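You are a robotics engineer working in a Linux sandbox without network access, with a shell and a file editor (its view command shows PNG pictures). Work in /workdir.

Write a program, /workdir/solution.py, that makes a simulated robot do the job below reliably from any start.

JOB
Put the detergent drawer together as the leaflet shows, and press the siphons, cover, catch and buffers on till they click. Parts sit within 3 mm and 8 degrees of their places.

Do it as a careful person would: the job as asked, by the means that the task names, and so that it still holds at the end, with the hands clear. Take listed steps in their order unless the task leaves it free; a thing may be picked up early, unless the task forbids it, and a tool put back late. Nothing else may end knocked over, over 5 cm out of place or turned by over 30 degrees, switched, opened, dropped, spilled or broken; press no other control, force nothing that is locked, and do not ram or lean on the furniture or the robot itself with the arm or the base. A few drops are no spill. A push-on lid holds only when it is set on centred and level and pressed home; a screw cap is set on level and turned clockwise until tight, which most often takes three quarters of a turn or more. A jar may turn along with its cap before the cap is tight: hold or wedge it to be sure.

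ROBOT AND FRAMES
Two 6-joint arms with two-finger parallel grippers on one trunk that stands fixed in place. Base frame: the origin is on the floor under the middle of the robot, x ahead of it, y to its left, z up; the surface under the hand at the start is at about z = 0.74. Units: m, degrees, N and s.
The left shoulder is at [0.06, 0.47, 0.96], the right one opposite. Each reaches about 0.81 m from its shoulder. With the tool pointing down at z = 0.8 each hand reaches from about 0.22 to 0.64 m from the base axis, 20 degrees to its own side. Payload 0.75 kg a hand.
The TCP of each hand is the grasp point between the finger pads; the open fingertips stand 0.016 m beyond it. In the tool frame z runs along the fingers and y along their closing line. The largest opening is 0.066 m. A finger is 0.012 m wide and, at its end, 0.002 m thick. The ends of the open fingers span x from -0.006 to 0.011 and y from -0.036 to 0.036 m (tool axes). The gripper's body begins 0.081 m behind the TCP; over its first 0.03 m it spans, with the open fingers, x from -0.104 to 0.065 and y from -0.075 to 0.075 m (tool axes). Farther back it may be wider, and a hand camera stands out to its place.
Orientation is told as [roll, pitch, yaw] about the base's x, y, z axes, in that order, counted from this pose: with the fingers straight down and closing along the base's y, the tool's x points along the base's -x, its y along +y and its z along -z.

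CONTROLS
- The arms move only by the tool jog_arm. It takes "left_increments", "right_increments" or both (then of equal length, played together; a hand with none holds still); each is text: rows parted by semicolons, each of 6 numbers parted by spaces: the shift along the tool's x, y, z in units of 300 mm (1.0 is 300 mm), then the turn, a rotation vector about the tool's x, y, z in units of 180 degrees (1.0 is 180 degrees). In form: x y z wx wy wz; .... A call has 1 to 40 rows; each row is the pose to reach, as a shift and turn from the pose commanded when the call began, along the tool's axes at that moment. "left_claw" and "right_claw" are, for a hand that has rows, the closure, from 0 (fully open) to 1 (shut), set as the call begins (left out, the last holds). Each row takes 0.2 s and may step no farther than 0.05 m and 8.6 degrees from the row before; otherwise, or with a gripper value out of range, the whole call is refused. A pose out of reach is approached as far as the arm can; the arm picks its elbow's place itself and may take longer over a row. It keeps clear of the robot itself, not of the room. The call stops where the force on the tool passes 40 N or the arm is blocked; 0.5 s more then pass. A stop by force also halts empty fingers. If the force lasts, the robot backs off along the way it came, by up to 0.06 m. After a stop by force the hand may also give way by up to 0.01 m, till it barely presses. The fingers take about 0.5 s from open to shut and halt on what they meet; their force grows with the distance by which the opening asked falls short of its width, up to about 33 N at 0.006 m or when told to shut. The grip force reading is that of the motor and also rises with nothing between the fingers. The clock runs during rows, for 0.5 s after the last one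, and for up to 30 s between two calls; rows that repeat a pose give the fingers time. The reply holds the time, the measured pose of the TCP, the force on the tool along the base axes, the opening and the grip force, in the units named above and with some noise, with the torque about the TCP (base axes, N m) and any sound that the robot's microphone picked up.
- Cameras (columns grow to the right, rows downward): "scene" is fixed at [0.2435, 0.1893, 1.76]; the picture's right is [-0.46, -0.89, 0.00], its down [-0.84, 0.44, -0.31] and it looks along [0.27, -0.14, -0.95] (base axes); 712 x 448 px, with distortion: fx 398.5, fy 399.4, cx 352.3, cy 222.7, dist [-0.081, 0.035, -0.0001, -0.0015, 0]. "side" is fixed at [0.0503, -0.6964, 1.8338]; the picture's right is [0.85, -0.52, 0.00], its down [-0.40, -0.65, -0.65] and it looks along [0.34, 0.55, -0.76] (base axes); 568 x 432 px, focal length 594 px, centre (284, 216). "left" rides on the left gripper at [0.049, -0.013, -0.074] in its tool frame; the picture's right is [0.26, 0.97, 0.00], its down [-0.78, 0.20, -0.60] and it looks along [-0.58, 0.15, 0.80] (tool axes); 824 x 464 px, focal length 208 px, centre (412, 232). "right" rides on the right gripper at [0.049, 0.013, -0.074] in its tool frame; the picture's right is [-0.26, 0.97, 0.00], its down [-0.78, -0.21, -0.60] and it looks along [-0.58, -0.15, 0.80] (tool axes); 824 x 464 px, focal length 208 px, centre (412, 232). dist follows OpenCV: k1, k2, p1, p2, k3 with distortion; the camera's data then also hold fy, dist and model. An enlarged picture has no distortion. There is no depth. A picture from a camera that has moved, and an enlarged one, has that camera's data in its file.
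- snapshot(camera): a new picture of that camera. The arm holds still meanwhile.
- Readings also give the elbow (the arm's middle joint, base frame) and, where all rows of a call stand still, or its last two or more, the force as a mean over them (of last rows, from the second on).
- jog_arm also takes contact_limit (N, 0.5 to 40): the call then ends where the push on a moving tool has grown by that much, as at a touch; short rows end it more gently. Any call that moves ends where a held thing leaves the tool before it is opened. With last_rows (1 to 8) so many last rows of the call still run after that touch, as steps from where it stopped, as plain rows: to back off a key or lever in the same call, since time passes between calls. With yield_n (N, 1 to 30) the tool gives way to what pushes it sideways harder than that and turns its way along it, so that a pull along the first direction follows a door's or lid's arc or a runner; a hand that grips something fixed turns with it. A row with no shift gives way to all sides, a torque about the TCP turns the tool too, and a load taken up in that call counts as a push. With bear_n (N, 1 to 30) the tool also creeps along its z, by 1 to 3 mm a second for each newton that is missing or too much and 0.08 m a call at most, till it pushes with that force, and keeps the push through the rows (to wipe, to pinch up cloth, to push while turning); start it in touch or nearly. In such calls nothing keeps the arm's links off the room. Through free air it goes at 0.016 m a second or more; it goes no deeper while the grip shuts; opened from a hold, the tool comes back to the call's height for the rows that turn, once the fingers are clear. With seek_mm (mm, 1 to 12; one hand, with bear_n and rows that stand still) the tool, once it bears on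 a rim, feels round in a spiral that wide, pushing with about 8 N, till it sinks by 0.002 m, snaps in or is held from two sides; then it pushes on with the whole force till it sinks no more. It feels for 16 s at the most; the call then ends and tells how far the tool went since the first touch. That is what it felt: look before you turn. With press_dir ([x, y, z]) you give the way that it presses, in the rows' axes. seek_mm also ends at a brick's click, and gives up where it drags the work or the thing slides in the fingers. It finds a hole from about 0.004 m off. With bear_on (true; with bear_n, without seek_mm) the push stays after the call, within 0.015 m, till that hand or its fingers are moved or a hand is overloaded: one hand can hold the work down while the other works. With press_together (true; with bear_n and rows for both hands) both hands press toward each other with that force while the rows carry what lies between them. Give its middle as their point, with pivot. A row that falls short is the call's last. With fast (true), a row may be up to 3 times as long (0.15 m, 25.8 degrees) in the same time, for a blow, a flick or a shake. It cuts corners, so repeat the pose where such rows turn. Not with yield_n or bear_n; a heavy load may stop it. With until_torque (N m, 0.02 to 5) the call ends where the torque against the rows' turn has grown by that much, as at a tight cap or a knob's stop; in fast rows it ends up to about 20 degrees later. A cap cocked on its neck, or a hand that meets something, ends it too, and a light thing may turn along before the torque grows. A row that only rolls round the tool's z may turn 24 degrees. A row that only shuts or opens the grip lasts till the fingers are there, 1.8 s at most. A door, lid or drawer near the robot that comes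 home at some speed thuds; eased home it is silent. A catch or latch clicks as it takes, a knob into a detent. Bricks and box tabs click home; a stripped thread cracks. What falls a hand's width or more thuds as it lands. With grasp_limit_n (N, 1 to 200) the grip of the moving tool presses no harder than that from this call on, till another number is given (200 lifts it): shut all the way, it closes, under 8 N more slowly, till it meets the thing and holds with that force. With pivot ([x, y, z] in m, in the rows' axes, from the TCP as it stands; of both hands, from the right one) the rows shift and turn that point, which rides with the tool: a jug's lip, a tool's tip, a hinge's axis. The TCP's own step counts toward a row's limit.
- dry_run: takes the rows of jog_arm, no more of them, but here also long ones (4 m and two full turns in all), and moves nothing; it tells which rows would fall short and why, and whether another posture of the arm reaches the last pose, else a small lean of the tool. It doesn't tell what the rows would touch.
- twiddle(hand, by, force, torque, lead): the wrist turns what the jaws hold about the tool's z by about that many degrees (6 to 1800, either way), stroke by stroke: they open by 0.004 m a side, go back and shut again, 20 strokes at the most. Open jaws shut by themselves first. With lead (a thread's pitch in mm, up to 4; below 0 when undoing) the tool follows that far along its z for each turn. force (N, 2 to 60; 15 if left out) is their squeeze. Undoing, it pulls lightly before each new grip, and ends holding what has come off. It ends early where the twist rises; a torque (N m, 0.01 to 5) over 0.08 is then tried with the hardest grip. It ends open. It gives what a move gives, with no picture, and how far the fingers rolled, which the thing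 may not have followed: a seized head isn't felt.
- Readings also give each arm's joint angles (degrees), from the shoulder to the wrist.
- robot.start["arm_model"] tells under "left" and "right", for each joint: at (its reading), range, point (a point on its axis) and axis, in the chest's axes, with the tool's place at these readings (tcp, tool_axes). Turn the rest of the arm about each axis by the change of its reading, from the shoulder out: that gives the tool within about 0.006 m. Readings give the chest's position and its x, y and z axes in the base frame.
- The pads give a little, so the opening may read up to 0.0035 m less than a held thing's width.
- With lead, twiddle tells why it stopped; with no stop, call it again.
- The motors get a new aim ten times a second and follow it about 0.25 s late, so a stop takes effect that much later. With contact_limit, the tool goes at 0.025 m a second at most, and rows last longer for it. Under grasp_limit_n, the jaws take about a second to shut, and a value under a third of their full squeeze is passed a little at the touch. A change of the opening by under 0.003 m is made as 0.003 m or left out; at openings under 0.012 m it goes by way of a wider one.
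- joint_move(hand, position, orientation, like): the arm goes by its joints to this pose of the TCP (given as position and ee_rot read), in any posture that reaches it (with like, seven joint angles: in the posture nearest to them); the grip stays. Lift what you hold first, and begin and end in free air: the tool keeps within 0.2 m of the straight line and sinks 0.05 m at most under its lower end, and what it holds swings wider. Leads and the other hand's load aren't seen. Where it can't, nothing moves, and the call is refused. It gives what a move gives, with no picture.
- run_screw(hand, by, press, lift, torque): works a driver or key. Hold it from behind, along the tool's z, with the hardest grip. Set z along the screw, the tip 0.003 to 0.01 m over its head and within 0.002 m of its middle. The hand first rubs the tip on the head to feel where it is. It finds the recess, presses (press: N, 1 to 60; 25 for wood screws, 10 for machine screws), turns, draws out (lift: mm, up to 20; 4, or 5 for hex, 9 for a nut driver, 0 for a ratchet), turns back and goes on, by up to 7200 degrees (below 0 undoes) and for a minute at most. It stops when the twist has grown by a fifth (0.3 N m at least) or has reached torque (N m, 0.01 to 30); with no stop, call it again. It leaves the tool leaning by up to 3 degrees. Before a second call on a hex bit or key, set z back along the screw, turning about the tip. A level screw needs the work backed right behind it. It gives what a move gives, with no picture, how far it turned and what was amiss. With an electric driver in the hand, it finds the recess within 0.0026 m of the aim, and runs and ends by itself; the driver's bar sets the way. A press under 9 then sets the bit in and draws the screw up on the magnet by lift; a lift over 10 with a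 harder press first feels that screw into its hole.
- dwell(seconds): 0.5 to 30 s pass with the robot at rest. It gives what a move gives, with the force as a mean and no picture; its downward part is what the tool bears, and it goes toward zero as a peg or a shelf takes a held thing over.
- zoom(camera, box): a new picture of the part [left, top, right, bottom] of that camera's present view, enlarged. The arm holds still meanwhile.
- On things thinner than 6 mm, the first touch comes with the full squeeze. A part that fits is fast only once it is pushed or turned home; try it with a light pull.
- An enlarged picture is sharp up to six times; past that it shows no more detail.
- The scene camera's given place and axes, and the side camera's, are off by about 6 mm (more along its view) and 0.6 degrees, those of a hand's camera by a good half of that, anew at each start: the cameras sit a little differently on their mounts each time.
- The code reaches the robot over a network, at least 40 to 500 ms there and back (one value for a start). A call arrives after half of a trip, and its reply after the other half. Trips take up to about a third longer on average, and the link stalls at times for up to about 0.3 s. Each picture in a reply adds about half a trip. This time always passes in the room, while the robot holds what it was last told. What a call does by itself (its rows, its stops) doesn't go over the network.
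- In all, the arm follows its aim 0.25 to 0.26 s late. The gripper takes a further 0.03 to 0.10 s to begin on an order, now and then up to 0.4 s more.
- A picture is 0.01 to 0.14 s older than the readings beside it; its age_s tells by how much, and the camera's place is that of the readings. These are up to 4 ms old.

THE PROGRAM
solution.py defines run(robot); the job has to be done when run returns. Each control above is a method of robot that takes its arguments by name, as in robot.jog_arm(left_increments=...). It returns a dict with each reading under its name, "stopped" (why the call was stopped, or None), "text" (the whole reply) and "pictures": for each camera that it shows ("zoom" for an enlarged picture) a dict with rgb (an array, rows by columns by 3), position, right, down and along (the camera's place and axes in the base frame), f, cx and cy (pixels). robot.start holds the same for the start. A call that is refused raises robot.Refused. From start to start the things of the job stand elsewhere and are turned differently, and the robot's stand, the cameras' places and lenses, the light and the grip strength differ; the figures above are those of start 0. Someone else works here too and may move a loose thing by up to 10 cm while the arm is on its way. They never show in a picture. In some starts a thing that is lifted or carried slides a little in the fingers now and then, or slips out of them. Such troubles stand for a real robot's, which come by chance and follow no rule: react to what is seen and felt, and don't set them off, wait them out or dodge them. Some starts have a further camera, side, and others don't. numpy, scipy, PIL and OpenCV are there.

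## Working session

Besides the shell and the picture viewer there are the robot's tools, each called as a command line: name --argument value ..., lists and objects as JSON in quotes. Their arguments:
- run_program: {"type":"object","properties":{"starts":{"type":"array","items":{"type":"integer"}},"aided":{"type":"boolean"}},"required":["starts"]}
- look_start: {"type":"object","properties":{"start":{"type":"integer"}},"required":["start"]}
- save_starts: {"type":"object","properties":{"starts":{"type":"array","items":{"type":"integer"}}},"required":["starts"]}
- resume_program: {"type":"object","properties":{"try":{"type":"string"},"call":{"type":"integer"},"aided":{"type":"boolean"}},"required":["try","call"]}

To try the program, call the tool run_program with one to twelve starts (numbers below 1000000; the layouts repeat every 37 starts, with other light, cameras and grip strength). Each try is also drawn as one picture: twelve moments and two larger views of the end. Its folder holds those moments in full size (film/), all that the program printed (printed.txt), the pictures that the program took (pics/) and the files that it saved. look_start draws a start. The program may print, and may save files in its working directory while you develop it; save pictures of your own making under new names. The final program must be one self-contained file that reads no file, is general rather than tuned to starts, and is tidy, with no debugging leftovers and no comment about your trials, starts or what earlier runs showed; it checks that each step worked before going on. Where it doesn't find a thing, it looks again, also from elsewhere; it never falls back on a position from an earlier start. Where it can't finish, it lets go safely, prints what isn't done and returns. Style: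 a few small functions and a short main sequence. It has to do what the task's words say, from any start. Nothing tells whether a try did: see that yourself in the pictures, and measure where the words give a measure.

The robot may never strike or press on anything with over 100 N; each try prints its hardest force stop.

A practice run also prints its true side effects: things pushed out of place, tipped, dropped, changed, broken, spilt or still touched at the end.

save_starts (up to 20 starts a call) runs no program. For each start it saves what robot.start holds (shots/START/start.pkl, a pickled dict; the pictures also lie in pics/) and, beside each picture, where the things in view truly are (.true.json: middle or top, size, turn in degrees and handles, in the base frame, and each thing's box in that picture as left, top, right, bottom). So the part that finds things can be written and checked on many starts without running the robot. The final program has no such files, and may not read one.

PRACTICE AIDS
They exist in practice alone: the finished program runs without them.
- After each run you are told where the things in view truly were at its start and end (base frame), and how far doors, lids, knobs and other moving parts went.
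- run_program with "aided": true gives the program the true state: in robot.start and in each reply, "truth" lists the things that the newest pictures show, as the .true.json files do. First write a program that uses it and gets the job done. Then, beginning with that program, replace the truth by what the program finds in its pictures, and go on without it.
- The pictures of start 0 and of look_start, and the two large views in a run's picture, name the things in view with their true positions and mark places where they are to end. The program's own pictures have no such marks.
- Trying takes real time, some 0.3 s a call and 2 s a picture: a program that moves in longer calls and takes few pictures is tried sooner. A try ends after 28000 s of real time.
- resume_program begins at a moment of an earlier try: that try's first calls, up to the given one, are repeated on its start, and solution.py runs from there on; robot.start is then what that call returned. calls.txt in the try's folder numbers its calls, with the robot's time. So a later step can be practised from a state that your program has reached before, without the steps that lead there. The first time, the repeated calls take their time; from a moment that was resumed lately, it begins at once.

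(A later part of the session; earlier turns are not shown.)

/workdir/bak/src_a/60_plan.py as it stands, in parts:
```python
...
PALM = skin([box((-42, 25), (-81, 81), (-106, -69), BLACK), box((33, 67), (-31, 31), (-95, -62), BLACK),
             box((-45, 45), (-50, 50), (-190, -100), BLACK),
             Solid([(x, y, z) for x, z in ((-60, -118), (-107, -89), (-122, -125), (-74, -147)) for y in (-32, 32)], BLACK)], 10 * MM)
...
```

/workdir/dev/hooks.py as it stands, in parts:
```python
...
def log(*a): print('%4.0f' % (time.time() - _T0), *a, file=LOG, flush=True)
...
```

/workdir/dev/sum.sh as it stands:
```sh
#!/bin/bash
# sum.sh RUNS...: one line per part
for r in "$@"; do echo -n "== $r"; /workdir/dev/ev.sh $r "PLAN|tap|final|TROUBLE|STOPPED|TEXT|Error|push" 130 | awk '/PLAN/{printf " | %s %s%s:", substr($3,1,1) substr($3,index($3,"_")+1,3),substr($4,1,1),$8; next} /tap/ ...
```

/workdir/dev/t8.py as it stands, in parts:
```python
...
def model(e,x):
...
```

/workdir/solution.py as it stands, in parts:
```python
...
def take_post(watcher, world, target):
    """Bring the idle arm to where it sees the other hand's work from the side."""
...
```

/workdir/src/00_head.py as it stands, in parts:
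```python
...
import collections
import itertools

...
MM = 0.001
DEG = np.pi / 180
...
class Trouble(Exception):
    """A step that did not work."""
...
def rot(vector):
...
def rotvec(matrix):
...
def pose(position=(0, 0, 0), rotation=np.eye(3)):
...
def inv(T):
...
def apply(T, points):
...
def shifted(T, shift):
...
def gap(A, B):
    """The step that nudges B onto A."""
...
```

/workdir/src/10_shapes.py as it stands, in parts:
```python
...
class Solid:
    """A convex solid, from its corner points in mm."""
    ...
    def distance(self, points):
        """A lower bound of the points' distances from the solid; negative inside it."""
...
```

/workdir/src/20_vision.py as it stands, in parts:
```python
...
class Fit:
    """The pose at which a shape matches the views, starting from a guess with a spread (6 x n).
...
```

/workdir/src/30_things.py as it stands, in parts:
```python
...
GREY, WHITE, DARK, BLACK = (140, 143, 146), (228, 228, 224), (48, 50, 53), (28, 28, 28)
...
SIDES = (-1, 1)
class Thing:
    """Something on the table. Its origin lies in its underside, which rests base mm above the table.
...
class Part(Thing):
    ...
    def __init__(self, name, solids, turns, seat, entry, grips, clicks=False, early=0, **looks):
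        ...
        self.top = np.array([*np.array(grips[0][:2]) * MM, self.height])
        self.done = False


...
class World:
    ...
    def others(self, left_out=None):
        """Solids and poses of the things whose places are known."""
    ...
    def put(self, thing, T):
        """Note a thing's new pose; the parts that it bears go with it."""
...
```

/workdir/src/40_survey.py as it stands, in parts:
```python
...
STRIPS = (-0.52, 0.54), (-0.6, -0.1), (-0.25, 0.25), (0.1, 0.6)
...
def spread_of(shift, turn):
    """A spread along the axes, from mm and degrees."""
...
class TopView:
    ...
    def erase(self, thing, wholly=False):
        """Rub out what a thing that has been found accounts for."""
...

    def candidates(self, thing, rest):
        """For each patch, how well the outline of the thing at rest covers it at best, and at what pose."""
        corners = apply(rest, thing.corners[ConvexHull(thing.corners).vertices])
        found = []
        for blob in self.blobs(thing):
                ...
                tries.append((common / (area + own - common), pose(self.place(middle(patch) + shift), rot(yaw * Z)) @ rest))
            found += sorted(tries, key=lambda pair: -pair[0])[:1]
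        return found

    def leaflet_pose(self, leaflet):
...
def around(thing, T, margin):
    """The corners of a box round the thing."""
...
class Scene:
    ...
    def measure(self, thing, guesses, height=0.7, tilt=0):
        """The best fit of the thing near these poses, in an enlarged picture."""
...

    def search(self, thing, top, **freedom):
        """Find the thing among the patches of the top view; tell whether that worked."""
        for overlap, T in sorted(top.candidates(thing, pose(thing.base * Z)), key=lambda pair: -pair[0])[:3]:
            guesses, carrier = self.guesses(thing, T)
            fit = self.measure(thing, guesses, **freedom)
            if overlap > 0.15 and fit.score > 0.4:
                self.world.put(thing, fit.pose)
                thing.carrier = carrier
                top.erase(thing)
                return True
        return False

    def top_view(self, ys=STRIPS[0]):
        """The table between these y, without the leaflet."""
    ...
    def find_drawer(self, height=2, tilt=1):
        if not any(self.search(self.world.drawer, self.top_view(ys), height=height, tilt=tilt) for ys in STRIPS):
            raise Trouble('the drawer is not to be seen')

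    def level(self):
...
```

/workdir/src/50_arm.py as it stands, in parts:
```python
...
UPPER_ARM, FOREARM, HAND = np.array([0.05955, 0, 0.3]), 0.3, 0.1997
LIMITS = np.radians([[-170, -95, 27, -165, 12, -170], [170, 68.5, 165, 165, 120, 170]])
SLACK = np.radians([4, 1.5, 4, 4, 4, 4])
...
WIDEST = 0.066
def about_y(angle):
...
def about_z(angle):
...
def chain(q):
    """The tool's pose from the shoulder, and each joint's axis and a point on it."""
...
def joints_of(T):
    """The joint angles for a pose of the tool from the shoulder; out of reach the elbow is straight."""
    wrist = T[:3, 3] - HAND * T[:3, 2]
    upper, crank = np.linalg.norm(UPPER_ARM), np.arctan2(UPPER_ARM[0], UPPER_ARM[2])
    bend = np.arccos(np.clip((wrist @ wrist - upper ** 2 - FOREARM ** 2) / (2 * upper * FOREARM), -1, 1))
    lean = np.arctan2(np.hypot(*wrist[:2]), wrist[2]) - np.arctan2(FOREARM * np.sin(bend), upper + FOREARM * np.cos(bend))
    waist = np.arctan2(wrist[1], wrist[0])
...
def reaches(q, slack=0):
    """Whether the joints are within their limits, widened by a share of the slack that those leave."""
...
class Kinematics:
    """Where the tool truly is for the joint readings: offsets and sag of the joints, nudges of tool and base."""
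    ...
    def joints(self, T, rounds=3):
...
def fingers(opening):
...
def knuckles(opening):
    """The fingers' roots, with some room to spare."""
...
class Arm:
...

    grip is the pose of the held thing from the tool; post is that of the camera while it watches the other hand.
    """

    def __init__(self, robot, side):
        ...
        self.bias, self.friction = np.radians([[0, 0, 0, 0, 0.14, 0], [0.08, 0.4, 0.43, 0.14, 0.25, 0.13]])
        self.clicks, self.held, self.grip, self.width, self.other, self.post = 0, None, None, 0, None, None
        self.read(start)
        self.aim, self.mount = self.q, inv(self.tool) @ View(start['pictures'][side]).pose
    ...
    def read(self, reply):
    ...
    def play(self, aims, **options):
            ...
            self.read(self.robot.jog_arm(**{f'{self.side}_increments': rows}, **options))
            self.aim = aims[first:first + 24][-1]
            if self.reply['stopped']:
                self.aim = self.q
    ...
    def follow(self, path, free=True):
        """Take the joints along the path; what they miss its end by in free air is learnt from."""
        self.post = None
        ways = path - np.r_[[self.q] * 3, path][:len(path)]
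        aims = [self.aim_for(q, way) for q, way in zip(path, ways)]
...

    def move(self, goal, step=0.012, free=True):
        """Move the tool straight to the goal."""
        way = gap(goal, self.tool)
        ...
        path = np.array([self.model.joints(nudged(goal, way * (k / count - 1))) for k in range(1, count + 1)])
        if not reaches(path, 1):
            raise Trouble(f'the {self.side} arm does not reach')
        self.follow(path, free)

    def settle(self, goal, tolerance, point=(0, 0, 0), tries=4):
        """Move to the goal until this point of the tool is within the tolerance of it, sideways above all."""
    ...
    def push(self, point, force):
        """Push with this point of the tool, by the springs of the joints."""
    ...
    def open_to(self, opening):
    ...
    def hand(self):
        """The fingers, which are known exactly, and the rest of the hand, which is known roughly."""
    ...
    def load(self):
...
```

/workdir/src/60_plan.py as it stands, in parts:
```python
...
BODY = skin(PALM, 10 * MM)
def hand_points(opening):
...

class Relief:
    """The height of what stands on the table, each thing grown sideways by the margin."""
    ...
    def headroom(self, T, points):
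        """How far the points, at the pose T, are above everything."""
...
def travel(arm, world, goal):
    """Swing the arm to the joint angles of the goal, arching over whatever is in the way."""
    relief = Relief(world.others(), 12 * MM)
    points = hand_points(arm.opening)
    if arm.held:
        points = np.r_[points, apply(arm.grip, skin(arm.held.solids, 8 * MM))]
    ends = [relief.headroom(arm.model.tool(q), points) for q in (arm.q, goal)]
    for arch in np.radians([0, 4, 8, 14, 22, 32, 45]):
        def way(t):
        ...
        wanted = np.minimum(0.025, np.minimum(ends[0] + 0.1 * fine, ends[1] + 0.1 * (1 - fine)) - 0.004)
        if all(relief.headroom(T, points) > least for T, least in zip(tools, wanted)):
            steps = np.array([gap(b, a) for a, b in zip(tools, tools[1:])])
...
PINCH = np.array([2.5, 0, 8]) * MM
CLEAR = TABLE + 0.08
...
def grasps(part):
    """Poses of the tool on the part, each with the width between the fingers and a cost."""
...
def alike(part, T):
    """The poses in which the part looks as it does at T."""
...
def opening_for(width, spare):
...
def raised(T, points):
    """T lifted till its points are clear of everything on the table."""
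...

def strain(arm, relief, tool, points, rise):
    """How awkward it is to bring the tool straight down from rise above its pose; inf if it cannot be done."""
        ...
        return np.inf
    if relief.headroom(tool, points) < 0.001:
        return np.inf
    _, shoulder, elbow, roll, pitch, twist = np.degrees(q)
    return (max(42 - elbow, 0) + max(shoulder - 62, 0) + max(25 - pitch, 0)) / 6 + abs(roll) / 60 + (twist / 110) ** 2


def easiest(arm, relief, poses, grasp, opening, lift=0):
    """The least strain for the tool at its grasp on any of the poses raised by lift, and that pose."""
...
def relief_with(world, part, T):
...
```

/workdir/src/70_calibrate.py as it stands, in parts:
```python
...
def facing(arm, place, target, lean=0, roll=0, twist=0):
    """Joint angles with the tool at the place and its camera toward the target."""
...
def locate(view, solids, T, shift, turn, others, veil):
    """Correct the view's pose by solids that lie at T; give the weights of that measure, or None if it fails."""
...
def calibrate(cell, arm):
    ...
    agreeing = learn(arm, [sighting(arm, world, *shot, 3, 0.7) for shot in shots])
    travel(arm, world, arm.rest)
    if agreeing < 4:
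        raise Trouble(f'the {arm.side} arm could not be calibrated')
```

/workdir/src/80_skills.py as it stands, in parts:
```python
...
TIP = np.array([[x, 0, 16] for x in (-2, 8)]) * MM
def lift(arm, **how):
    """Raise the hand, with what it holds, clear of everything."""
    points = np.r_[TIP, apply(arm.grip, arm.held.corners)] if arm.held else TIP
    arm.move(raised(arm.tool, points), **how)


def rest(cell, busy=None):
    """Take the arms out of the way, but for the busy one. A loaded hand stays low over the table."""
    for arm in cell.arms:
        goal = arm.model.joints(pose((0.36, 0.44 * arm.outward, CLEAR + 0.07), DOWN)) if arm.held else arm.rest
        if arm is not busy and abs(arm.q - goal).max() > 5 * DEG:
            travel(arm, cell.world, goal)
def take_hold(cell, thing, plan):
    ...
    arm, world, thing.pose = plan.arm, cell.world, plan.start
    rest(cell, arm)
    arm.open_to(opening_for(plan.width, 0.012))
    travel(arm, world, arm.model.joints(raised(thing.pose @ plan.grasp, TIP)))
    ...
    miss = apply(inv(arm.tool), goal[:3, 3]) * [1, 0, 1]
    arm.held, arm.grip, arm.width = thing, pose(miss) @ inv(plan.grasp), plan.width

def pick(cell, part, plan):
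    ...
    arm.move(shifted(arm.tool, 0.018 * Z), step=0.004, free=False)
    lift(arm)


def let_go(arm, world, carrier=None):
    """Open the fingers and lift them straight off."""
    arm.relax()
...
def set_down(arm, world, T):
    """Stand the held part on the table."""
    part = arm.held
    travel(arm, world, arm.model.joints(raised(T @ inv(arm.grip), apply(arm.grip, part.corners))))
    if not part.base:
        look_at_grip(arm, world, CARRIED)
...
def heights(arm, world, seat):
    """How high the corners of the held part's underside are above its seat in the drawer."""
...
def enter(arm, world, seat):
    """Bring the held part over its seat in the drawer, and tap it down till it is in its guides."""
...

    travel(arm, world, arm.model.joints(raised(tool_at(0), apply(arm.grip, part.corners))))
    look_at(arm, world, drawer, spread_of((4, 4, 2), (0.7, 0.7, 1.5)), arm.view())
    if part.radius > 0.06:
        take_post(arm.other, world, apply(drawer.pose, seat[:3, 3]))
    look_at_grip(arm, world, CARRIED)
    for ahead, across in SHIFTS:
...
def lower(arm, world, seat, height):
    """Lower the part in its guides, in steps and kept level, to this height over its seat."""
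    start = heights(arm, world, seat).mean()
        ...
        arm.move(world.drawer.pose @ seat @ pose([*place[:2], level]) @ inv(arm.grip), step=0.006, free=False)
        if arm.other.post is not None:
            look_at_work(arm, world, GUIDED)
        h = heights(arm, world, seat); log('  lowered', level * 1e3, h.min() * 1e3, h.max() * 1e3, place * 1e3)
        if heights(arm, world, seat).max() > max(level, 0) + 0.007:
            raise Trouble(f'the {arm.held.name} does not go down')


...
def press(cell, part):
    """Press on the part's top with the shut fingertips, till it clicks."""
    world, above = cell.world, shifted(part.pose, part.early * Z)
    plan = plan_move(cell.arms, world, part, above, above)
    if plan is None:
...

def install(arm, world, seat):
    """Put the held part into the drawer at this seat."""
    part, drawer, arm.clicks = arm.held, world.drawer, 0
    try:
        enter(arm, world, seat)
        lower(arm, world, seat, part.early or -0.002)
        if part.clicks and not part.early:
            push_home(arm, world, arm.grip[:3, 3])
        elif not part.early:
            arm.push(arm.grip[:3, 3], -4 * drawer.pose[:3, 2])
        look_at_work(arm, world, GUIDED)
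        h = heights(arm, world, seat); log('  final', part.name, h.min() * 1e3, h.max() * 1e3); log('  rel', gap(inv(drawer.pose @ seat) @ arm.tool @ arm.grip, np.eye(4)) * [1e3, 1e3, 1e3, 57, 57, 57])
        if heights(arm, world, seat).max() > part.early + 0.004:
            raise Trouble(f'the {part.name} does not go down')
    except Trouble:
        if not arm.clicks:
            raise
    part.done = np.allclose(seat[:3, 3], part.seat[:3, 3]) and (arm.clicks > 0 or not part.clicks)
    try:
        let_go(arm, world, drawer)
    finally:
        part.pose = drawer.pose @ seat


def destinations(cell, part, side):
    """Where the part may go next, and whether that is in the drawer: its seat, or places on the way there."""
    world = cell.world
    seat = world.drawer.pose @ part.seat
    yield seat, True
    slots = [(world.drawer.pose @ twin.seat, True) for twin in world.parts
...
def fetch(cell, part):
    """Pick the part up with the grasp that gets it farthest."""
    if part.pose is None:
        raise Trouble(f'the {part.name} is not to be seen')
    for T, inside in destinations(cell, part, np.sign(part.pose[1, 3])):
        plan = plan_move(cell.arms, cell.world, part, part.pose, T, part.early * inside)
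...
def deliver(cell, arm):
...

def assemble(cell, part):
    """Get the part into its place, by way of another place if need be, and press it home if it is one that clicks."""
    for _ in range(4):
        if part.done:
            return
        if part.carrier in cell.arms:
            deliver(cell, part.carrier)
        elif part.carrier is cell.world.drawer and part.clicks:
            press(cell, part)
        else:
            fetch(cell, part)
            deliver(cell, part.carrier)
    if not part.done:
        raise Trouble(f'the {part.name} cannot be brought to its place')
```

View /tmp/m.png

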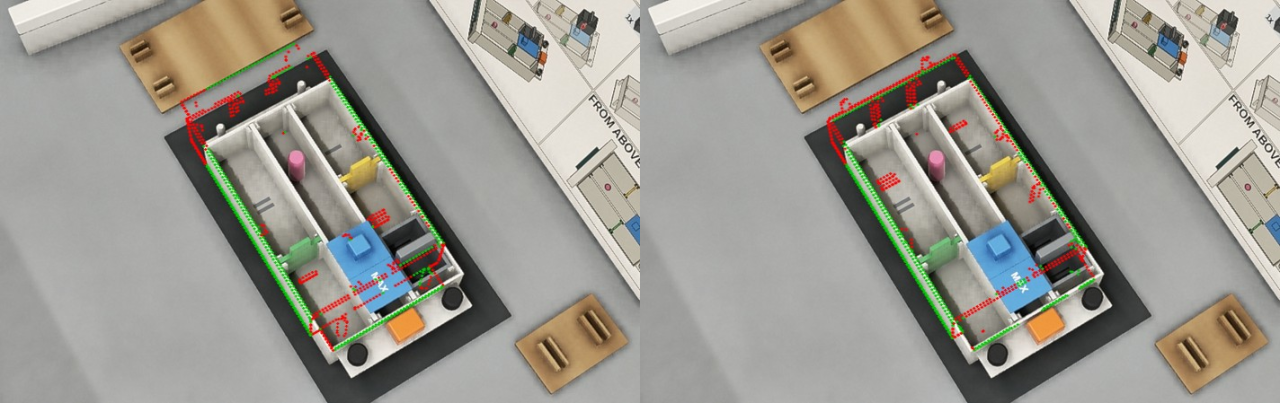

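```bash
cd /workdir && cp -r src bak/src_b && grep -h "measure drawer" runs/03*/log.txt | awk '{print $6}' | sort | uniq -c | tr '\n' ' '; echo
python3 - <<'E'
import re
def sub(path, old, new, count=1):
    s = open(path).read()
    assert old in s, (path, old)
    open(path, 'w').write(s.replace(old, new, count))

p = 'src/40_survey.py'
sub(p, '''    def candidates(self, thing, rest):
        """For each patch, how well the outline of the thing at rest covers it at best, and at what pose."""
        corners = apply(rest, thing.corners[ConvexHull(thing.corners).vertices])
''', '''    def candidates(self, thing):
        """The few poses at which the outline of the upright thing covers a patch of its colour best."""
        rest = pose(thing.base * Z)
        corners = apply(rest, thing.corners[ConvexHull(thing.corners).vertices])
''')
sub(p, '''            found += sorted(tries, key=lambda pair: -pair[0])[:1]
        return found
''', '''            found += sorted(tries, key=lambda pair: -pair[0])[:1]
        return [T for overlap, T in sorted(found, key=lambda pair: -pair[0])[:3] if overlap > 0.15]
''')
sub(p, '''    def search(self, thing, top, **freedom):
        """Find the thing among the patches of the top view; tell whether that worked."""
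        for overlap, T in sorted(top.candidates(thing, pose(thing.base * Z)), key=lambda pair: -pair[0])[:3]:
            guesses, carrier = self.guesses(thing, T)
            fit = self.measure(thing, guesses, **freedom)
            if overlap > 0.15 and fit.score > 0.4:
                self.world.put(thing, fit.pose)
                thing.carrier = carrier
                top.erase(thing)
                return True
        return False
''', '''    def search(self, thing, top):
        """Look for the upright thing among the patches of the top view."""
        for T in top.candidates(thing):
            guesses, carrier = self.guesses(thing, T)
            fit = self.measure(thing, guesses)
            if fit.score > 0.4:
                thing.pose, thing.carrier = fit.pose, carrier
                return top.erase(thing)
''')
sub(p, '''        if not any(self.search(self.world.drawer, self.top_view(ys), height=height, tilt=tilt) for ys in STRIPS):
            raise Trouble('the drawer is not to be seen')
''', '''        """Measure the drawer where it was last, or else wherever a patch looks like it."""
        drawer = self.world.drawer
        patches = (T for ys in STRIPS for T in self.top_view(ys).candidates(drawer))
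        for T in itertools.chain([drawer.pose] * (drawer.pose is not None), patches):
            guesses = [shifted(G, shift * G[:3, 0]) for G in self.guesses(drawer, T)[0] for shift in (0, -0.024, 0.024)]
            fit = self.measure(drawer, guesses, height, tilt)
            if fit.score > 0.58:
                return self.world.put(drawer, fit.pose)
        raise Trouble('the drawer is not to be seen')
''')

p = 'src/30_things.py'
sub(p, "        self.done = False\n", "        self.done = False\n")

p = 'src/50_arm.py'
sub(p, '''    """The joint angles for a pose of the tool from the shoulder; out of reach the elbow is straight."""''',
 '''    """The joint angles for a pose of the tool from the shoulder; out of reach the arm points at it."""''')
sub(p, '''(2 * upper * FOREARM), -1, 1))
''', '''(2 * upper * FOREARM), -1, 0.98))
''')
sub(p, '''    grip is the pose of the held thing from the tool; post is that of the camera while it watches the other hand.
''', '''    grasp is the planned pose of the tool on the held thing; grip is the measured pose of that thing from the tool.
''')
sub(p, '''        self.clicks, self.held, self.grip, self.width, self.other, self.post = 0, None, None, 0, None, None
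''', '''        self.held = self.grasp = self.grip = self.other = None
        self.clicks, self.width, self.watching = 0, 0, False
''')
sub(p, '''            self.aim = aims[first:first + 24][-1]
''', '''            self.other.read(self.reply)
            self.aim = aims[first:first + 24][-1]
''')
sub(p, "        self.post = None\n        ways", "        self.watching = False\n        ways")
sub(p, '''    def move(self, goal, step=0.012, free=True):
        """Move the tool straight to the goal."""''', '''    def move(self, goal, step=0.012, free=True, exact=True):
        """Move the tool straight to the goal; if it need not be exact, as near to that way as the arm can."""''')
sub(p, '''        if not reaches(path, 1):
            raise Trouble(f'the {self.side} arm does not reach')
        self.follow(path, free)''', '''        if exact and not reaches(path, 1):
            raise Trouble(f'the {self.side} arm does not reach')
        self.follow(np.clip(path, LIMITS[0] - SLACK, LIMITS[1] + SLACK), free)''')

p = 'src/60_plan.py'
sub(p, "    relief = Relief(world.others(), 12 * MM)\n", "    relief = Relief(sum(arm.other.hand(), world.others() + arm.other.load()), 12 * MM)\n")

p = 'src/70_calibrate.py'
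sub(p, '''    travel(arm, world, arm.rest)
    if agreeing < 4:
''', '''    travel(arm, world, arm.rest)
    before = world.drawer.pose
    cell.scene.find_drawer()
    moved = np.linalg.norm(apply(world.drawer.pose, world.drawer.corners) - apply(before, world.drawer.corners), axis=1).max()
    log('  moved', moved * 1e3)
    if moved < 4 * MM:
        world.drawer.pose = before
    if agreeing < 4 or moved >= 4 * MM:
''')
E
cat > src/75_looking.py <<'E'

# ---------------------------------------------------------------- measuring with the hands' cameras

CARRIED, HOVERING, GUIDED = ((3, 3), (6, 8)), ((1, 1.5), (5, 7)), ((1, 2),)
NUDGED = spread_of((2, 2, 0.7), (0.15, 0.15, 0.7))


def look_at(arm, world, thing, spread, view=None):
    """Measure the pose of a thing near the hand."""
    view = view or arm.view(around(thing, thing.pose, 0.02))
    exact, rough = arm.hand()
    for narrowing in (1, 0.5):
        fit = Fit([view], thing.solids, thing.pose, spread * narrowing, world.others(thing) + exact + arm.load(), rough, spacing=4)
        world.put(thing, fit.pose)
    if fit.score < 0.4 or fit.count < 12:
        raise Trouble(f'the {thing.name} is not where it was')


def stand_by(watcher, world, work):
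    """Bring the idle arm to its post, from where it sees the drawer; to its rest if the work is too near that post."""
    target = world.drawer.pose[:3, 3]
    post = target + [-0.17, 0.33 * watcher.outward, 0.21]
    clear = np.linalg.norm((post - work)[:2]) > 0.26
    goal = facing(watcher, post, target, lean=5) if clear else watcher.rest
    if abs(watcher.q - goal).max() > 5 * DEG:
        travel(watcher, world, goal)
        watcher.open_to(WIDEST)
    watcher.watching = clear


def watch(watcher, world):
    """Views of the drawer by the arm at its post (one or none), with the camera's pose taken from the drawer itself."""
    drawer, worker = world.drawer, watcher.other
    if not watcher.watching:
        return []
    corners = around(drawer, drawer.pose, 0.01)
    view = watcher.view(np.r_[corners, corners + 0.055 * Z], 6)
    veil = sum(watcher.hand() + worker.hand(), worker.load())
    located = [locate(view, drawer.solids, drawer.pose, *freedom, world.others(drawer), veil) for freedom in ((5, 1), (2, 0.4))]
    return [view] if located[-1] is not None else []


def fit_part(arm, world, part, T, spreads):
    """The best fit of the part near T, as both hands see it. A wider spread has to be clearly better to be believed."""
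    views = [arm.view(around(part, T, 0.012), 6)] + watch(arm.other, world)
    exact, rough = arm.hand()
    fits = [Fit(views, part.solids, T, spread, world.others(part) + exact, sum(arm.other.hand(), rough), spacing=4)
            for spread in spreads]
    return max(fits, key=lambda fit: fit.score - 0.06 * fits.index(fit))


def holds(arm):
    return arm.held is not None and arm.opening > 0.4 * arm.width


def clamped(arm):
    """The grip as the pads allow it: shifted from the grasp only along them, and turned only about the closing line."""
    change = arm.grip @ arm.grasp
    turn = about_y(rotvec(change[:3, :3])[1])
    return pose(apply(change, PINCH) * [1, 0, 1] - turn @ PINCH, turn) @ inv(arm.grasp)


def look_at_grip(arm, world, slides):
    """Measure how the held part sits between the fingers. slides are the (mm, degrees) that it may have moved there."""
    part, tool = arm.held, arm.tool
    if not holds(arm):
        raise Trouble(f'the {part.name} has slipped out')
    T = tool @ clamped(arm)
    about_pinch = np.kron(np.eye(2), tool[:3, :3])
    about_pinch[:3, 3:] = np.cross(tool[:3, :3].T, T[:3, 3] - apply(tool, PINCH)).T
    fit = fit_part(arm, world, part, T, [about_pinch @ spread_of((shift, 0.5, shift), (0.4, turn, 1)) for shift, turn in slides])
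    if fit.score < 0.25:
        raise Trouble(f'the {part.name} is not in the fingers as it should be')
    arm.grip = inv(tool) @ fit.pose


def look_at_work(arm, world, slides):
    """Measure both the drawer and the part that the hand holds over it or in it."""
    look_at(arm, world, world.drawer, NUDGED, arm.view())
    look_at_grip(arm, world, slides)


def misplacement(part, T, seat):
    """How far the part at T is from the seat at worst: sideways, and in height."""
    marks = part.corners if part.turns else np.array([0 * Z, part.top])
    miss = min((abs(apply(inv(S) @ T, marks) - marks).max(0) for S in alike(part, seat)), key=np.linalg.norm)
    return np.hypot(*miss[:2]), miss[2]


def inspect(arm, world, part, seat):
    """Measure where a part has come to rest that the hand has just left at this seat in the drawer."""
    look_at(arm, world, world.drawer, NUDGED, arm.view())
    T = world.drawer.pose @ seat
    fit = fit_part(arm, world, part, T, [spread_of((0.5, 0.5, 1), (0.5, 0.5, 0.5)), spread_of((2, 2, 7), (2, 2, 2))])
    log('  inspect', part.name, 's%.2f n%d' % (fit.score, fit.count), np.array(misplacement(part, fit.pose, T)) * 1e3)
    part.pose = T if max(misplacement(part, fit.pose, T)) < 2.5 * MM else fit.pose
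    if fit.score < 0.3:
        part.pose = part.carrier = None
E
python3 - <<'E'
def sub(path, old, new, count=1):
    s = open(path).read()
    assert old in s, (path, old)
    open(path, 'w').write(s.replace(old, new, count))
p = '/workdir/src/80_skills.py'
sub(p, "    arm.move(raised(arm.tool, points), **how)", "    arm.move(raised(arm.tool, points), exact=False, **how)")
sub(p, '''def rest(cell, busy=None):
    """Take the arms out of the way, but for the busy one. A loaded hand stays low over the table."""''', '''def rest(cell):
    """Take the arms out of the way. A loaded hand stays low over the table."""''')
sub(p, "        if arm is not busy and abs(", "        if abs(")
sub(p, '''    rest(cell, arm)
    arm.open_to(opening_for(plan.width, 0.012))''', '''    stand_by(arm.other, world, thing.pose[:3, 3])
    arm.open_to(opening_for(plan.width, 0.012))''')
sub(p, "    arm.held, arm.grip, arm.width = thing, pose(miss) @ inv(plan.grasp), plan.width", "    arm.held, arm.grasp, arm.grip, arm.width = thing, plan.grasp, pose(miss) @ inv(plan.grasp), plan.width")
sub(p, '''    part = arm.held
    travel(arm, world, arm.model.joints(raised(T @ inv''', '''    part = arm.held
    stand_by(arm.other, world, T[:3, 3])
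    travel(arm, world, arm.model.joints(raised(T @ inv''')
sub(p, '''    travel(arm, world, arm.model.joints(raised(tool_at(0), apply(arm.grip, part.corners))))
    look_at(arm, world, drawer, spread_of((4, 4, 2), (0.7, 0.7, 1.5)), arm.view())
    if part.radius > 0.06:
        take_post(arm.other, world, apply(drawer.pose, seat[:3, 3]))
''', '''    stand_by(arm.other, world, drawer.pose[:3, 3])
    travel(arm, world, arm.model.joints(raised(tool_at(0), apply(arm.grip, part.corners))))
    look_at(arm, world, drawer, spread_of((4, 4, 2), (0.7, 0.7, 1.5)), arm.view())
''')
sub(p, '''    """Lower the part in its guides, in steps and kept level, to this height over its seat."""''', '''    """Lower the part in its guides, in steps and kept level, to this height over its seat or till it sticks."""''')
sub(p, "        if arm.other.post is not None:\n            look_at_work", "        if arm.held.radius > 0.06:\n            look_at_work")
sub(p, '''            raise Trouble(f'the {arm.held.name} does not go down')
''', '''            return
''')
sub(p, '''    rest(cell, arm)
    travel(arm, world, arm.model.joints(raised(plan.start''', '''    stand_by(arm.other, world, part.pose[:3, 3])
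    travel(arm, world, arm.model.joints(raised(plan.start''')
s = open(p).read()
a, b = s.index('def install('), s.index('def destinations(')
s = s[:a] + '''def install(arm, world, seat):
    """Put the held part into the drawer at this seat. One that sticks well inside its guides slides home when let go."""
    part, drawer, arm.clicks = arm.held, world.drawer, 0
    try:
        enter(arm, world, seat)
        lower(arm, world, seat, part.early or -0.002)
        if part.clicks and not part.early:
            push_home(arm, world, arm.grip[:3, 3])
        elif not part.early:
            arm.push(arm.grip[:3, 3], -4 * drawer.pose[:3, 2])
        if not arm.clicks:
            look_at_work(arm, world, GUIDED)
            h = heights(arm, world, seat); log('  final', part.name, h.min() * 1e3, h.max() * 1e3); log('  rel', gap(inv(drawer.pose @ seat) @ arm.tool @ arm.grip, np.eye(4)) * [1e3, 1e3, 1e3, 57, 57, 57])
            if heights(arm, world, seat).max() > max(part.entry - 0.012, 0.004):
                raise Trouble(f'the {part.name} does not go down')
    except Trouble:
        if not arm.clicks:
            raise
    part.done = part.clicks and arm.clicks > 0
    try:
        let_go(arm, world, drawer)
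    finally:
        part.pose = drawer.pose @ seat
    if not part.done:
        inspect(arm, world, part, seat)


''' + s[b:]
a = s.index('def assemble(')
s = s[:a] + '''def assemble(cell, part):
    """Get the part into its place, by way of another place if need be, and press it home if it is one that clicks."""
    world = cell.world
    for _ in range(8):
        if part.done:
            return
        if part.carrier in cell.arms:
            deliver(cell, part.carrier)
        elif part.pose is None:
            raise Trouble(f'the {part.name} is not to be seen')
        else:
            sideways, height = misplacement(part, part.pose, world.drawer.pose @ part.seat)
            if sideways > 3.5 * MM or height > (part.entry - 3 * MM if part.clicks else 3 * MM):
                fetch(cell, part)
            elif part.clicks:
                press(cell, part)
            else:
                part.done = True
    raise Trouble(f'the {part.name} cannot be brought to its place')
'''
s = s.replace('''    if part.pose is None:
        raise Trouble(f'the {part.name} is not to be seen')
    for T, inside in destinations(cell, part, np.sign''', '''    for T, inside in destinations(cell, part, np.sign''')
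s = s.replace('''    world, above = cell.world, shifted(part.pose, part.early * Z)
''', '''    world = cell.world
    above = world.drawer.pose @ shifted(part.seat, part.early * Z)
''')
s = s.replace('''    lift(arm)
    if not part.done:
        raise Trouble(f'the {part.name} does not click')
''', '''    lift(arm)
    if not part.done:
        raise Trouble(f'the {part.name} does not click')
    part.pose = world.drawer.pose @ part.seat
''')
open(p, 'w').write(s)
E
sed -i 's/PLAN|tap|final|TROUBLE|STOPPED|TEXT|Error|push/PLAN|tap|final|TROUBLE|STOPPED|TEXT|Error|push| inspect [a-z ]* s0/; s|/final/{printf|/ inspect /{for(i=3;i<=NF;i++)if($i~/^s0/)printf " I%s%s,%s",substr($i,3),$(NF-1),$NF; next} /final/{printf|' dev/sum.sh; sed -i 's/s\/(\[0-9\]\\.\[0-9\])\[0-9\]+\/\\1\/g;/s\/([ [-][0-9]+\\.[0-9])[0-9]+\/\\1\/g;/' dev/ev.sh; cat dev/ev.sh; dev/build.sh dev/m3.py
```

```text
      2 s0.01       1 s0.03       1 s0.04       1 s0.12       1 s0.16       1 s0.45       1 s0.46       4 s0.48       8 s0.49      17 s0.50      17 s0.51       6 s0.52       3 s0.53       3 s0.54       1 s0.55       4 s0.56       2 s0.57       2 s0.58       4 s0.59       2 s0.60       5 s0.61       4 s0.62       3 s0.63       5 s0.64       1 s0.65       1 s0.66       2 s0.67       1 s0.74       1 s0.75       3 s0.76       8 s0.77       4 s0.78      18 s0.79      12 s0.80       7 s0.81      11 s0.82      10 s0.83       6 s0.84       1 s0.85       3 s0.86       1 s0.87 
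#!/bin/bash
# ev.sh RUN [pattern]: the events of a run
grep -E "${2:-PLAN|tap|ends|final|TROUBLE|STOPPED|TEXT|opening|pressed|Error}" /workdir/runs/$1/log.txt | sed -E 's/([ [-][0-9]+\.[0-9])[0-9]+/\1/g; s/  */ /g; s/\[ /[/g' | cut -c1-${3:-150}
1617 solution.py
```

run_program --starts '[40]'

```text
start 40: the program ran to its end; ended at 874 s after 574 calls; force stops 0; side effects: none; picture: runs/033_start40/film.png
truly, at the start (base frame, m): long divider middle [0.541, 0.298, 0.768], turned -8.0 degrees; long divider middle [0.535, 0.251, 0.768], turned -8.0 degrees; liquid gate middle [0.641, -0.191, 0.776], turned -94.0 degrees; prewash baffle middle [0.689, -0.195, 0.776], turned -94.0 degrees; powder sieve middle [0.641, -0.336, 0.771], turned -112.0 degrees; drawer front middle [0.612, 0.414, 0.77], turned -81.0 degrees; blue siphon middle [0.556, -0.182, 0.76], turned -110.0 degrees; pink siphon middle [0.593, -0.233, 0.76], turned -76.0 degrees; softener cover middle [0.557, -0.312, 0.749], turned -84.0 degrees; rubber buffer middle [0.462, -0.192, 0.748], turned -105.0 degrees; rubber buffer middle [0.458, -0.273, 0.748], turned -128.0 degrees; release catch middle [0.484, -0.319, 0.749], turned -68.0 degrees; detergent drawer middle [0.55, 0.018, 0.773], turned -90.0 degrees; divider holder middle [0.538, 0.277, 0.748], turned -98.0 degrees
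truly, at the end (base frame, m): long divider middle [0.521, 0.018, 0.77], turned -90.0 degrees; long divider middle [0.566, 0.017, 0.77], turned 90.0 degrees; liquid gate middle [0.499, -0.002, 0.778], turned 0.0 degrees; prewash baffle middle [0.588, 0.037, 0.778], turned 0.0 degrees; powder sieve middle [0.588, -0.055, 0.778], turned -91.0 degrees; drawer front middle [0.545, 0.151, 0.778], turned -90.0 degrees; blue siphon middle [0.543, -0.066, 0.768], turned -104.0 degrees; pink siphon middle [0.544, 0.08, 0.768], turned -106.0 degrees; softener cover middle [0.543, -0.048, 0.802], turned -91.0 degrees; rubber buffer middle [0.493, -0.11, 0.787], turned -52.0 degrees; rubber buffer middle [0.593, -0.111, 0.787], turned -67.0 degrees; release catch middle [0.543, -0.11, 0.788], turned -90.0 degrees
Trouble: the front is not where it was.
real 1375 done 12
```

```bash
cd /workdir && dev/sum.sh 033_start40; dev/ev.sh 033_start40 "moved|  inspect|rel" ; grep "fit_part" runs/033_start40/log.txt | awk '{n=$5; if($6!~/^s0/)n=n $6; for(i=5;i<9;i++) if($i~/^s0/){s=$i;c=$(i+1)}; if(n!=p)printf "\n%s:",n; p=n; printf " %s",substr(s,4)}'; echo; grep -A12 "PLAN front" runs/033_start40/log.txt | cut -c1-130 | head -8
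```

```text
== 033_start40 | fdiv l0:t 0.0/0.1 I.67[0.4,0.2] | ndiv l0:t -0.3/-0.2 I.57[0.6,0.6] | ggat r-24:t -1.0/-0.5 I.51[0.9,0.6] | ybaf r-36:t -0.8/-0.7 I.62[0.9,1.2] | psip r-32:t 8.2/8.4 I.47[0.4,1.4] @14 | bsip r0:t 12.2/12.5 I.41[1.9,2.7] @14 | ccov r0:t @10 | ssie r-8:t 0.3/0.9 I.68[0.8,0.8] | fbuf r0:t @14 | nbuf r0:t @14 | ccat r0:t @14 | ffro l-4: <<1232 TROUBLE the front is not where it was >> | ffro l-12:tt -0.1/0.6 I.69[0.6,0.2]
 96 moved 0.1
 160 moved 0.2
 326 rel [-0.3 -0.0 0.0 -0.2 0.0 0.0]
 339 inspect far divider s0.67 n140 [0.4 0.2]
 437 rel [-1.3 0.3 -0.3 0.0 0.0 -0.1 ]
 450 inspect near divider s0.57 n134 [0.6 0.6]
 543 rel [0.8 -1.0 -0.8 -0.7 -0.6 0.5]
 555 inspect green gate s0.51 n104 [0.9 0.6]
 620 rel [0.0 -1. -0.7 -0.2 -0.0 0.2]
 631 inspect yellow baffle s0.62 n103 [0.9 1.2]
 683 rel [-0.4 -1.6 8.3 0.7 -0.0 0.1 ]
 692 inspect pink siphon s0.47 n29 [0.4 1.4]
 772 rel [-0.1 1.9 12.4 1. 0.3 0.0]
 787 inspect blue siphon s0.41 n61 [1.9 2.7]
 929 rel [0.5 -0.3 0.6 0.5 0.2 -0.0]
 938 inspect sieve s0.68 n282 [0.8 0.8]
1351 rel [0.5 0.0 0.2 0.2 0.3 0.1]
1363 inspect front s0.69 n270 [0.6 0.2]

fardivider: 60 60 63 63 60 60 65 61 67 67 67 67
neardivider: 57 57 56 56 54 54 51 53 58 54 57 56
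greengate: 55 55 53 53 51 51 52 51 52
yellowbaffle: 50 50 51 51 50 49 47 62 61
pinksiphon: 44 44 41 41 42 48 40 47 50
bluesiphon: 43 43 37 37 37 37 34 41 41
cover: 50 50 59 59 55 55
sieve: 63 63 56 56 63 63 63 68 68
farbuffer: 39 40 46 47 54 54
nearbuffer: 44 37 44 44 55 55
catch: 60 61 60 59 49 48
front: 60 63 56 61 57 63 65 66 65 66 62 63 69 70
1220 PLAN front left cost 0.6 lean -4 [ 0.    1.94 66.15] 0.022 True
1225    move r 16 q [ 27.  -1. 112.   1.  64. -33.] err [-0.4 -0.2 -1.3] dq [-0.    0.11  0.12  0.01 -0.08 -0.07] 
1231    move l 20 q [ -7.  46.  62.   2.  68. -15.] err [-0.5  1.3  0. ] dq [ 0.07  0.03 -0.06  0.17  0.24  0.07] 
1232   fit 415 look_at front s0.26 n70 [  2.4 -12.9   1.4] [ 0.1 -0.2 -0.3] 0.1s
1232   fit 416 look_at front s0.26 n70 [0.1 0.  0.1] [ 0.  -0.1 -0. ] 0.1s
1232 TROUBLE the front is not where it was ['  File "solution.py", line 1121, in look_at']
1236    move l 4 q [ -7.  44.  60.   2.  72. -15.] err [-0.5  0.5 -1.9] dq [ 0.    0.28 -0.16  0.12  0.23 -0.18] F [2.9, 0.2, -6.3
1240    move l 20 q [ 24. -31. 121.   0.  90.  24.] err [ 0.2 -0.7  0.2] dq [-0.18 -0.24  0.12 -0.03 -0.2  -0.28] 
```

```bash
cd /workdir && python3 - <<'E'
def sub(path, old, new, count=1):
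    s = open(path).read()
    assert old in s, (path, old)
    open(path, 'w').write(s.replace(old, new, count))
p = 'src/60_plan.py'
sub(p, '''class Relief:''', '''def clearance(points, things):
    """A lower bound of the distance between the points and the (solids, pose) pairs."""
    return min(solid.distance(local).min() for solids, T in things for local in [apply(inv(T), points)] for solid in solids)


class Relief:''')
sub(p, '''    relief = Relief(sum(arm.other.hand(), world.others() + arm.other.load()), 12 * MM)
''', '''    relief, other_hand = Relief(world.others(), 12 * MM), sum(arm.other.hand(), arm.other.load())
''')
sub(p, '''    ends = [relief.headroom(arm.model.tool(q), points) for q in (arm.q, goal)]
''', '''
    def room(T):
        return min(relief.headroom(T, points), clearance(apply(T, points[::5]), other_hand))

    ends = [room(arm.model.tool(q)) for q in (arm.q, goal)]
''')
sub(p, "if all(relief.headroom(T, points) > least for", "if all(room(T) > least for")
sub(p, '''def strain(arm, relief, tool, points, rise):''', '''def awkwardness(q):
    _, shoulder, elbow, roll, pitch, twist = np.degrees(q)
    return (max(42 - elbow, 0) + max(shoulder - 62, 0) + max(25 - pitch, 0)) / 6 + abs(roll) / 60 + (twist / 110) ** 2


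def strain(arm, relief, tool, points, rise):''')
sub(p, '''    if relief.headroom(tool, points) < 0.001:
        return np.inf
    _, shoulder, elbow, roll, pitch, twist = np.degrees(q)
    return (max(42 - elbow, 0) + max(shoulder - 62, 0) + max(25 - pitch, 0)) / 6 + abs(roll) / 60 + (twist / 110) ** 2
''', '''    return awkwardness(q) if relief.headroom(tool, points) > 0.001 else np.inf
''')
E
cat > src/85_handover.py <<'E'

# ---------------------------------------------------------------- turning a part over, from hand to hand

RANDOM = np.random.default_rng(1)


@functools.lru_cache
def pinches(part):
    """Poses of the tool across the part's body from all sides, each with the width between the fingers and a cost."""
    body = part.solids[0]
    low, high = body.corners.min(0), body.corners.max(0)
    found = []
    for axis in np.nonzero(high - low < 0.061)[0]:
        width, sizes = (high - low)[axis], np.where(np.arange(3) == axis, 0, high - low)
        stations = [c + np.linspace(-1, 1, min(int(s / 0.012) | 1, 7)) * (s / 2 - 0.005) * (s > 0.024) for c, s in zip(body.centre, sizes)]
        if not part.turns:
            stations[2] = np.linspace(0.005, high[2] - 0.005, 5)
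        overhang, closed = min(0.005, np.sort(sizes)[1] / 2 - 0.0005), hand_points(width + 0.002)[::3]
        for point, angle, flip in itertools.product(itertools.product(*stations), np.radians(range(0, 360, 15)), SIDES):
            across = flip * np.eye(3)[axis]
            along = rot(angle * across) @ np.roll(across, 1)
            turn = np.c_[np.cross(across, along), across, along]
            grasp = pose(point + overhang * along - turn @ TIP.mean(0), turn)
            shallow = body.distance(np.array([point]) - 0.016 * along)[0] > 0
            if shallow and clearance(apply(grasp, closed), [(part.solids, np.eye(4))]) > 0:
                found.append((grasp, width, 3 + np.linalg.norm(point - body.centre) / 0.03))
    return found


def spun(part, choices):
    """The grasps, for a round part also from four sides."""
    return [(pose(rotation=about_z(k * np.pi / 2)) @ grasp, *rest) for grasp, *rest in choices for k in range(1 if part.turns else 4)]


def takeovers(grasp, width, choices):
    """Those of the choices that keep clear of a hand at this grasp, while the one comes and the other goes."""
    holder = [(fingers(opening) + knuckles(opening) + PALM, grasp @ pose(-back * Z))
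              for opening, back in ((width, 0), (opening_for(width, 0.007), 0), (opening_for(width, 0.007), 0.02))]
    for choice in choices:
        points = np.concatenate([hand_points(opening)[k::4] - back * Z for k, (opening, back) in enumerate(
            ((choice[1], 0), (opening_for(choice[1], 0.01), 0), (opening_for(choice[1], 0.01), 0.02)))])
        room = clearance(apply(choice[0], points), holder)
        if room > 0.0015:
            yield (*choice[:2], choice[2] + 0.01 / room)


def meeting(arm, grasp, other_grasp):
    """A pose of a part in the air that both arms reach easily at their grasps, or None."""
    best, least = None, np.inf
    hands = (arm, grasp), (arm.other, other_grasp)
    for turn in Rotation.random(3000, RANDOM).as_matrix():
        T = pose(RANDOM.uniform((0.33, -0.08, 0.9), (0.45, 0.08, 0.96)), turn) @ pose(-(grasp + other_grasp)[:3, 3] / 2)
        ways = [(T @ g)[:3, 2] * [1, -a.outward, -1] for a, g in hands]
        if np.min(ways) > -0.25 and min(apply(T @ g, BODY)[:, 2].min() for _, g in hands) > CLEAR + 0.02:
            joints = np.array([a.model.joints(T @ g @ pose(-back * Z), 1) for back in (0, 0.08) for a, g in hands])
            cost = sum(map(awkwardness, joints)) if reaches(joints, -1) else np.inf
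            if cost < least:
                best, least = T, cost
    return best


def seating_grasps(arm, world, part):
    """The grasps with which the arm can put the part into its seat."""
    seat = world.drawer.pose @ part.seat
    relief = relief_with(world, part, shifted(seat, part.early * Z))
    costed = [(grasp, width, cost + easiest(arm, relief, alike(part, seat), grasp, opening_for(width, 0.007), part.early)[0])
              for grasp, width, cost in grasps(part)]
    turned = [(T @ grasp, width, cost) for grasp, width, cost in costed if cost < np.inf for T in alike(part, np.eye(4))[::1 if part.turns else 6]]
    return sorted(turned, key=lambda choice: choice[2])


def plan_handover(arm, part, grasp, width, seating, passes=2):
    """The pose of the part and the other hand's grasp and width for a handover that leads to the seat, or None.

    seating holds each arm's seating grasps; within so many passes the part has to come to one of them.
    """
    direct = sorted(takeovers(grasp, width, seating[arm.other]), key=lambda choice: choice[2])[:8]
    back = (choice for choice in takeovers(grasp, width, RANDOM.permutation(np.array(pinches(part), object))[:200])
            if plan_handover(arm.other, part, *choice[:2], seating, 1))
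    for other_grasp, other_width, _ in itertools.chain(direct, back if passes > 1 else ()):
        T = meeting(arm, grasp, other_grasp)
        if T is not None:
            return T, other_grasp, other_width
    return None


def hand_over(arm, world, T, grasp, width):
    """Hold the part out at T; the other hand takes it with this grasp, and the first one lets go."""
    taker, part = arm.other, arm.held
    travel(taker, world, taker.rest)
    travel(arm, world, arm.model.joints(T @ inv(arm.grip)))
    look_at_grip(arm, world, CARRIED)
    taker.open_to(WIDEST)
    travel(taker, world, taker.model.joints(arm.tool @ arm.grip @ grasp @ pose(-0.08 * Z)))
    offer = Thing(part.name, part.solids + [Solid(apply(inv(arm.grip), s.corners) / MM, BLACK, False) for s in fingers(arm.opening)])
    offer.pose = arm.tool @ arm.grip
    for back, shift in ((0.04, 5), (0.015, 2)):
        exact, rough = taker.hand()
        fit = Fit([taker.view(around(part, offer.pose, 0.025))], offer.solids, offer.pose, spread_of([shift] * 3, [0.7] * 3),
                  world.others() + exact, rough + arm.hand()[1], spacing=4)
        if fit.score < 0.3:
            raise Trouble(f'the {taker.side} hand does not see the {part.name}')
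        offer.pose = fit.pose
        if back < 0.02:
            taker.open_to(opening_for(width, 0.01))
        taker.settle(offer.pose @ grasp @ pose(-back * Z), 2 * MM)
    taker.settle(offer.pose @ grasp, 1.2 * MM)
    taker.open_to(0)
    log('  opening', taker.opening * 1e3, 'of', width * 1e3)
    if not 0.4 * width < taker.opening < width + 2 * MM:
        raise Trouble(f'the fingers did not close on the {part.name}')
    taker.held, taker.grasp, taker.grip, taker.width = part, grasp, inv(grasp), width
    arm.held, part.carrier = None, taker
    arm.open_to(opening_for(arm.width, 0.007))
    arm.move(arm.tool @ pose(-0.08 * Z), step=0.008, free=False, exact=False)
    travel(arm, world, arm.rest)
E
sed -i 's/^import itertools/import functools\nimport itertools/' src/00_head.py
cat dev/all.py; cat > dev/h1.py <<'E'
exec(open('/workdir/dev/all.py').read())
import pickle, time
np.set_printoptions(precision=2, suppress=True, linewidth=200)
class R:
    Refused = Exception
st = pickle.load(open('/workdir/runs/033_start40/cp_near_divider.pkl', 'rb')); robot = R(); robot.start = st['start']
cell = Cell(robot); by = {t.name: t for t in cell.world.things}
for t in cell.world.things: t.pose, t.done, c = st['things'][t.name]; t.carrier = by.get(c)
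for a, d in zip(cell.arms, st['arms']): e = d.pop('errors'); a.__dict__.update(d); a.model = Kinematics(a.shoulder, e)
world = cell.world
for part in world.parts[1:]:
    t = time.time(); P = pinches(part); t1 = time.time()
    seating = {a: seating_grasps(a, world, part) for a in cell.arms}; t2 = time.time()
    ok = []
    for k in RANDOM.permutation(len(P))[:6]:
        g, w, c = P[k]; a = cell.arms[k % 2]
        r1 = plan_handover(a, part, g, w, seating, 1); r = r1 or plan_handover(a, part, g, w, seating)
        ok.append('%s%s' % (g[:3, 2].round(1)[2], 'D' if r1 else 'B' if r else '-'))
    print(part.name, len(P), [len(s) for s in seating.values()], ok, '%.1f %.1f %.1f' % (t1 - t, t2 - t1, (time.time() - t2) / 6), flush=True)
E
timeout 550 python3 dev/h1.py
```

```text
import glob,pickle,sys,time,json
for f in sorted(glob.glob('/workdir/src/*.py')): exec(compile(open(f).read(),f,'exec'))
sys.path.insert(0,'/workdir/dev')
from mont import mont
np.set_printoptions(precision=2,suppress=True,linewidth=200)
TN={'drawer':'detergent drawer','far divider':'long divider','near divider':'long divider','green gate':'liquid gate','yellow baffle':'prewash baffle','cover':'softener cover','sieve':'powder sieve','far buffer':'rubber buffer','near buffer':'rubber buffer','catch':'release catch','front':'drawer front'}
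def truth(s): return json.load(open(f'/workdir/shots/{s}/pics/000_scene.true.json'))['things']
def true_gap(L,thing,T):
    c=apply(T,(thing.corners.min(0)+thing.corners.max(0))/2)
    M=[t for t in L if t['name']==TN.get(thing.name,thing.name)]
    if not M: return None
    t=min(M,key=lambda t:np.linalg.norm(t['centre']-c)); span=360/(thing.turns or 1e9)
    return np.r_[(c-t['centre'])*1e3,(yaw_of(T)/DEG-t['yaw']+span/2)%span-span/2]
def overlay(view,solids,T,others=(),veil=(),k=1,spacing=3,crop=None,im=None):
    if im is None: im=cv2.resize(view.rgb.astype(np.uint8)[:,:,::-1],None,fx=k,fy=k,interpolation=cv2.INTER_CUBIC)
    e=Edges(view,solids,T,list(others),list(veil),4,spacing)
    if e.count:
        w,t=e.matches(T,1.0)
        for p,tt in zip(e.pixels,t):
            q=(p+0.5)*k-0.5
            cv2.circle(im,(int(q[0]*16),int(q[1]*16)),10,(0,200,0) if tt>0.3 else (0,0,255),-1,cv2.LINE_AA,4)
    if crop is not None: im=im[crop[1]*k:crop[3]*k,crop[0]*k:crop[2]*k]
    return im
near divider 538 [143, 70] ['0.0D', '0.0D', '-0.7D', '-0.3D', '0.0D', '-0.7D'] 0.6 0.5 1.2
green gate 388 [200, 200] ['-0.5B', '0.7D', '0.9D', '0.0D', '-1.0B', '1.0D'] 0.2 0.2 2.6
yellow baffle 388 [200, 96] ['-0.9B', '0.9D', '0.0D', '0.0D', '0.0D', '-0.7B'] 0.3 0.2 2.1
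pink siphon 438 [184, 56] ['0.7D', '-0.5B', '-1.0B', '-0.3D', '-0.7-', '-0.3B'] 0.4 0.9 3.5
blue siphon 438 [136, 184] ['0.9D', '-0.9B', '-0.5B', '0.9D', '-0.5D', '-0.5D'] 0.4 1.3 3.3
cover 652 [47, 61] ['-0.5D', '0.7D', '-0.9B', '-0.5B', '0.0D', '0.0D'] 0.4 0.2 1.0
sieve 652 [40, 100] ['-0.7D', '0.7D', '-0.9B', '-0.5D', '1.0D', '0.0D'] 0.6 0.2 1.1
far buffer 528 [0, 200] ['-0.3-', '0.0-', '-1.0-', '0.9D', '0.9B', '-1.0B'] 0.5 1.3 5.2
near buffer 528 [16, 200] ['0.0B', '-0.3-', '0.9D', '-1.0B', '1.0D', '-0.3B'] 0.5 1.3 2.3
catch 180 [0, 100] ['0.0B', '0.0D', '0.7B', '-0.9-', '1.0B', '-0.9-'] 0.3 0.1 5.6
front 580 [237, 0] ['1.0B', '0.5D', '0.0B', '0.9B', '0.3B', '1.0B'] 0.5 0.3 2.8
```

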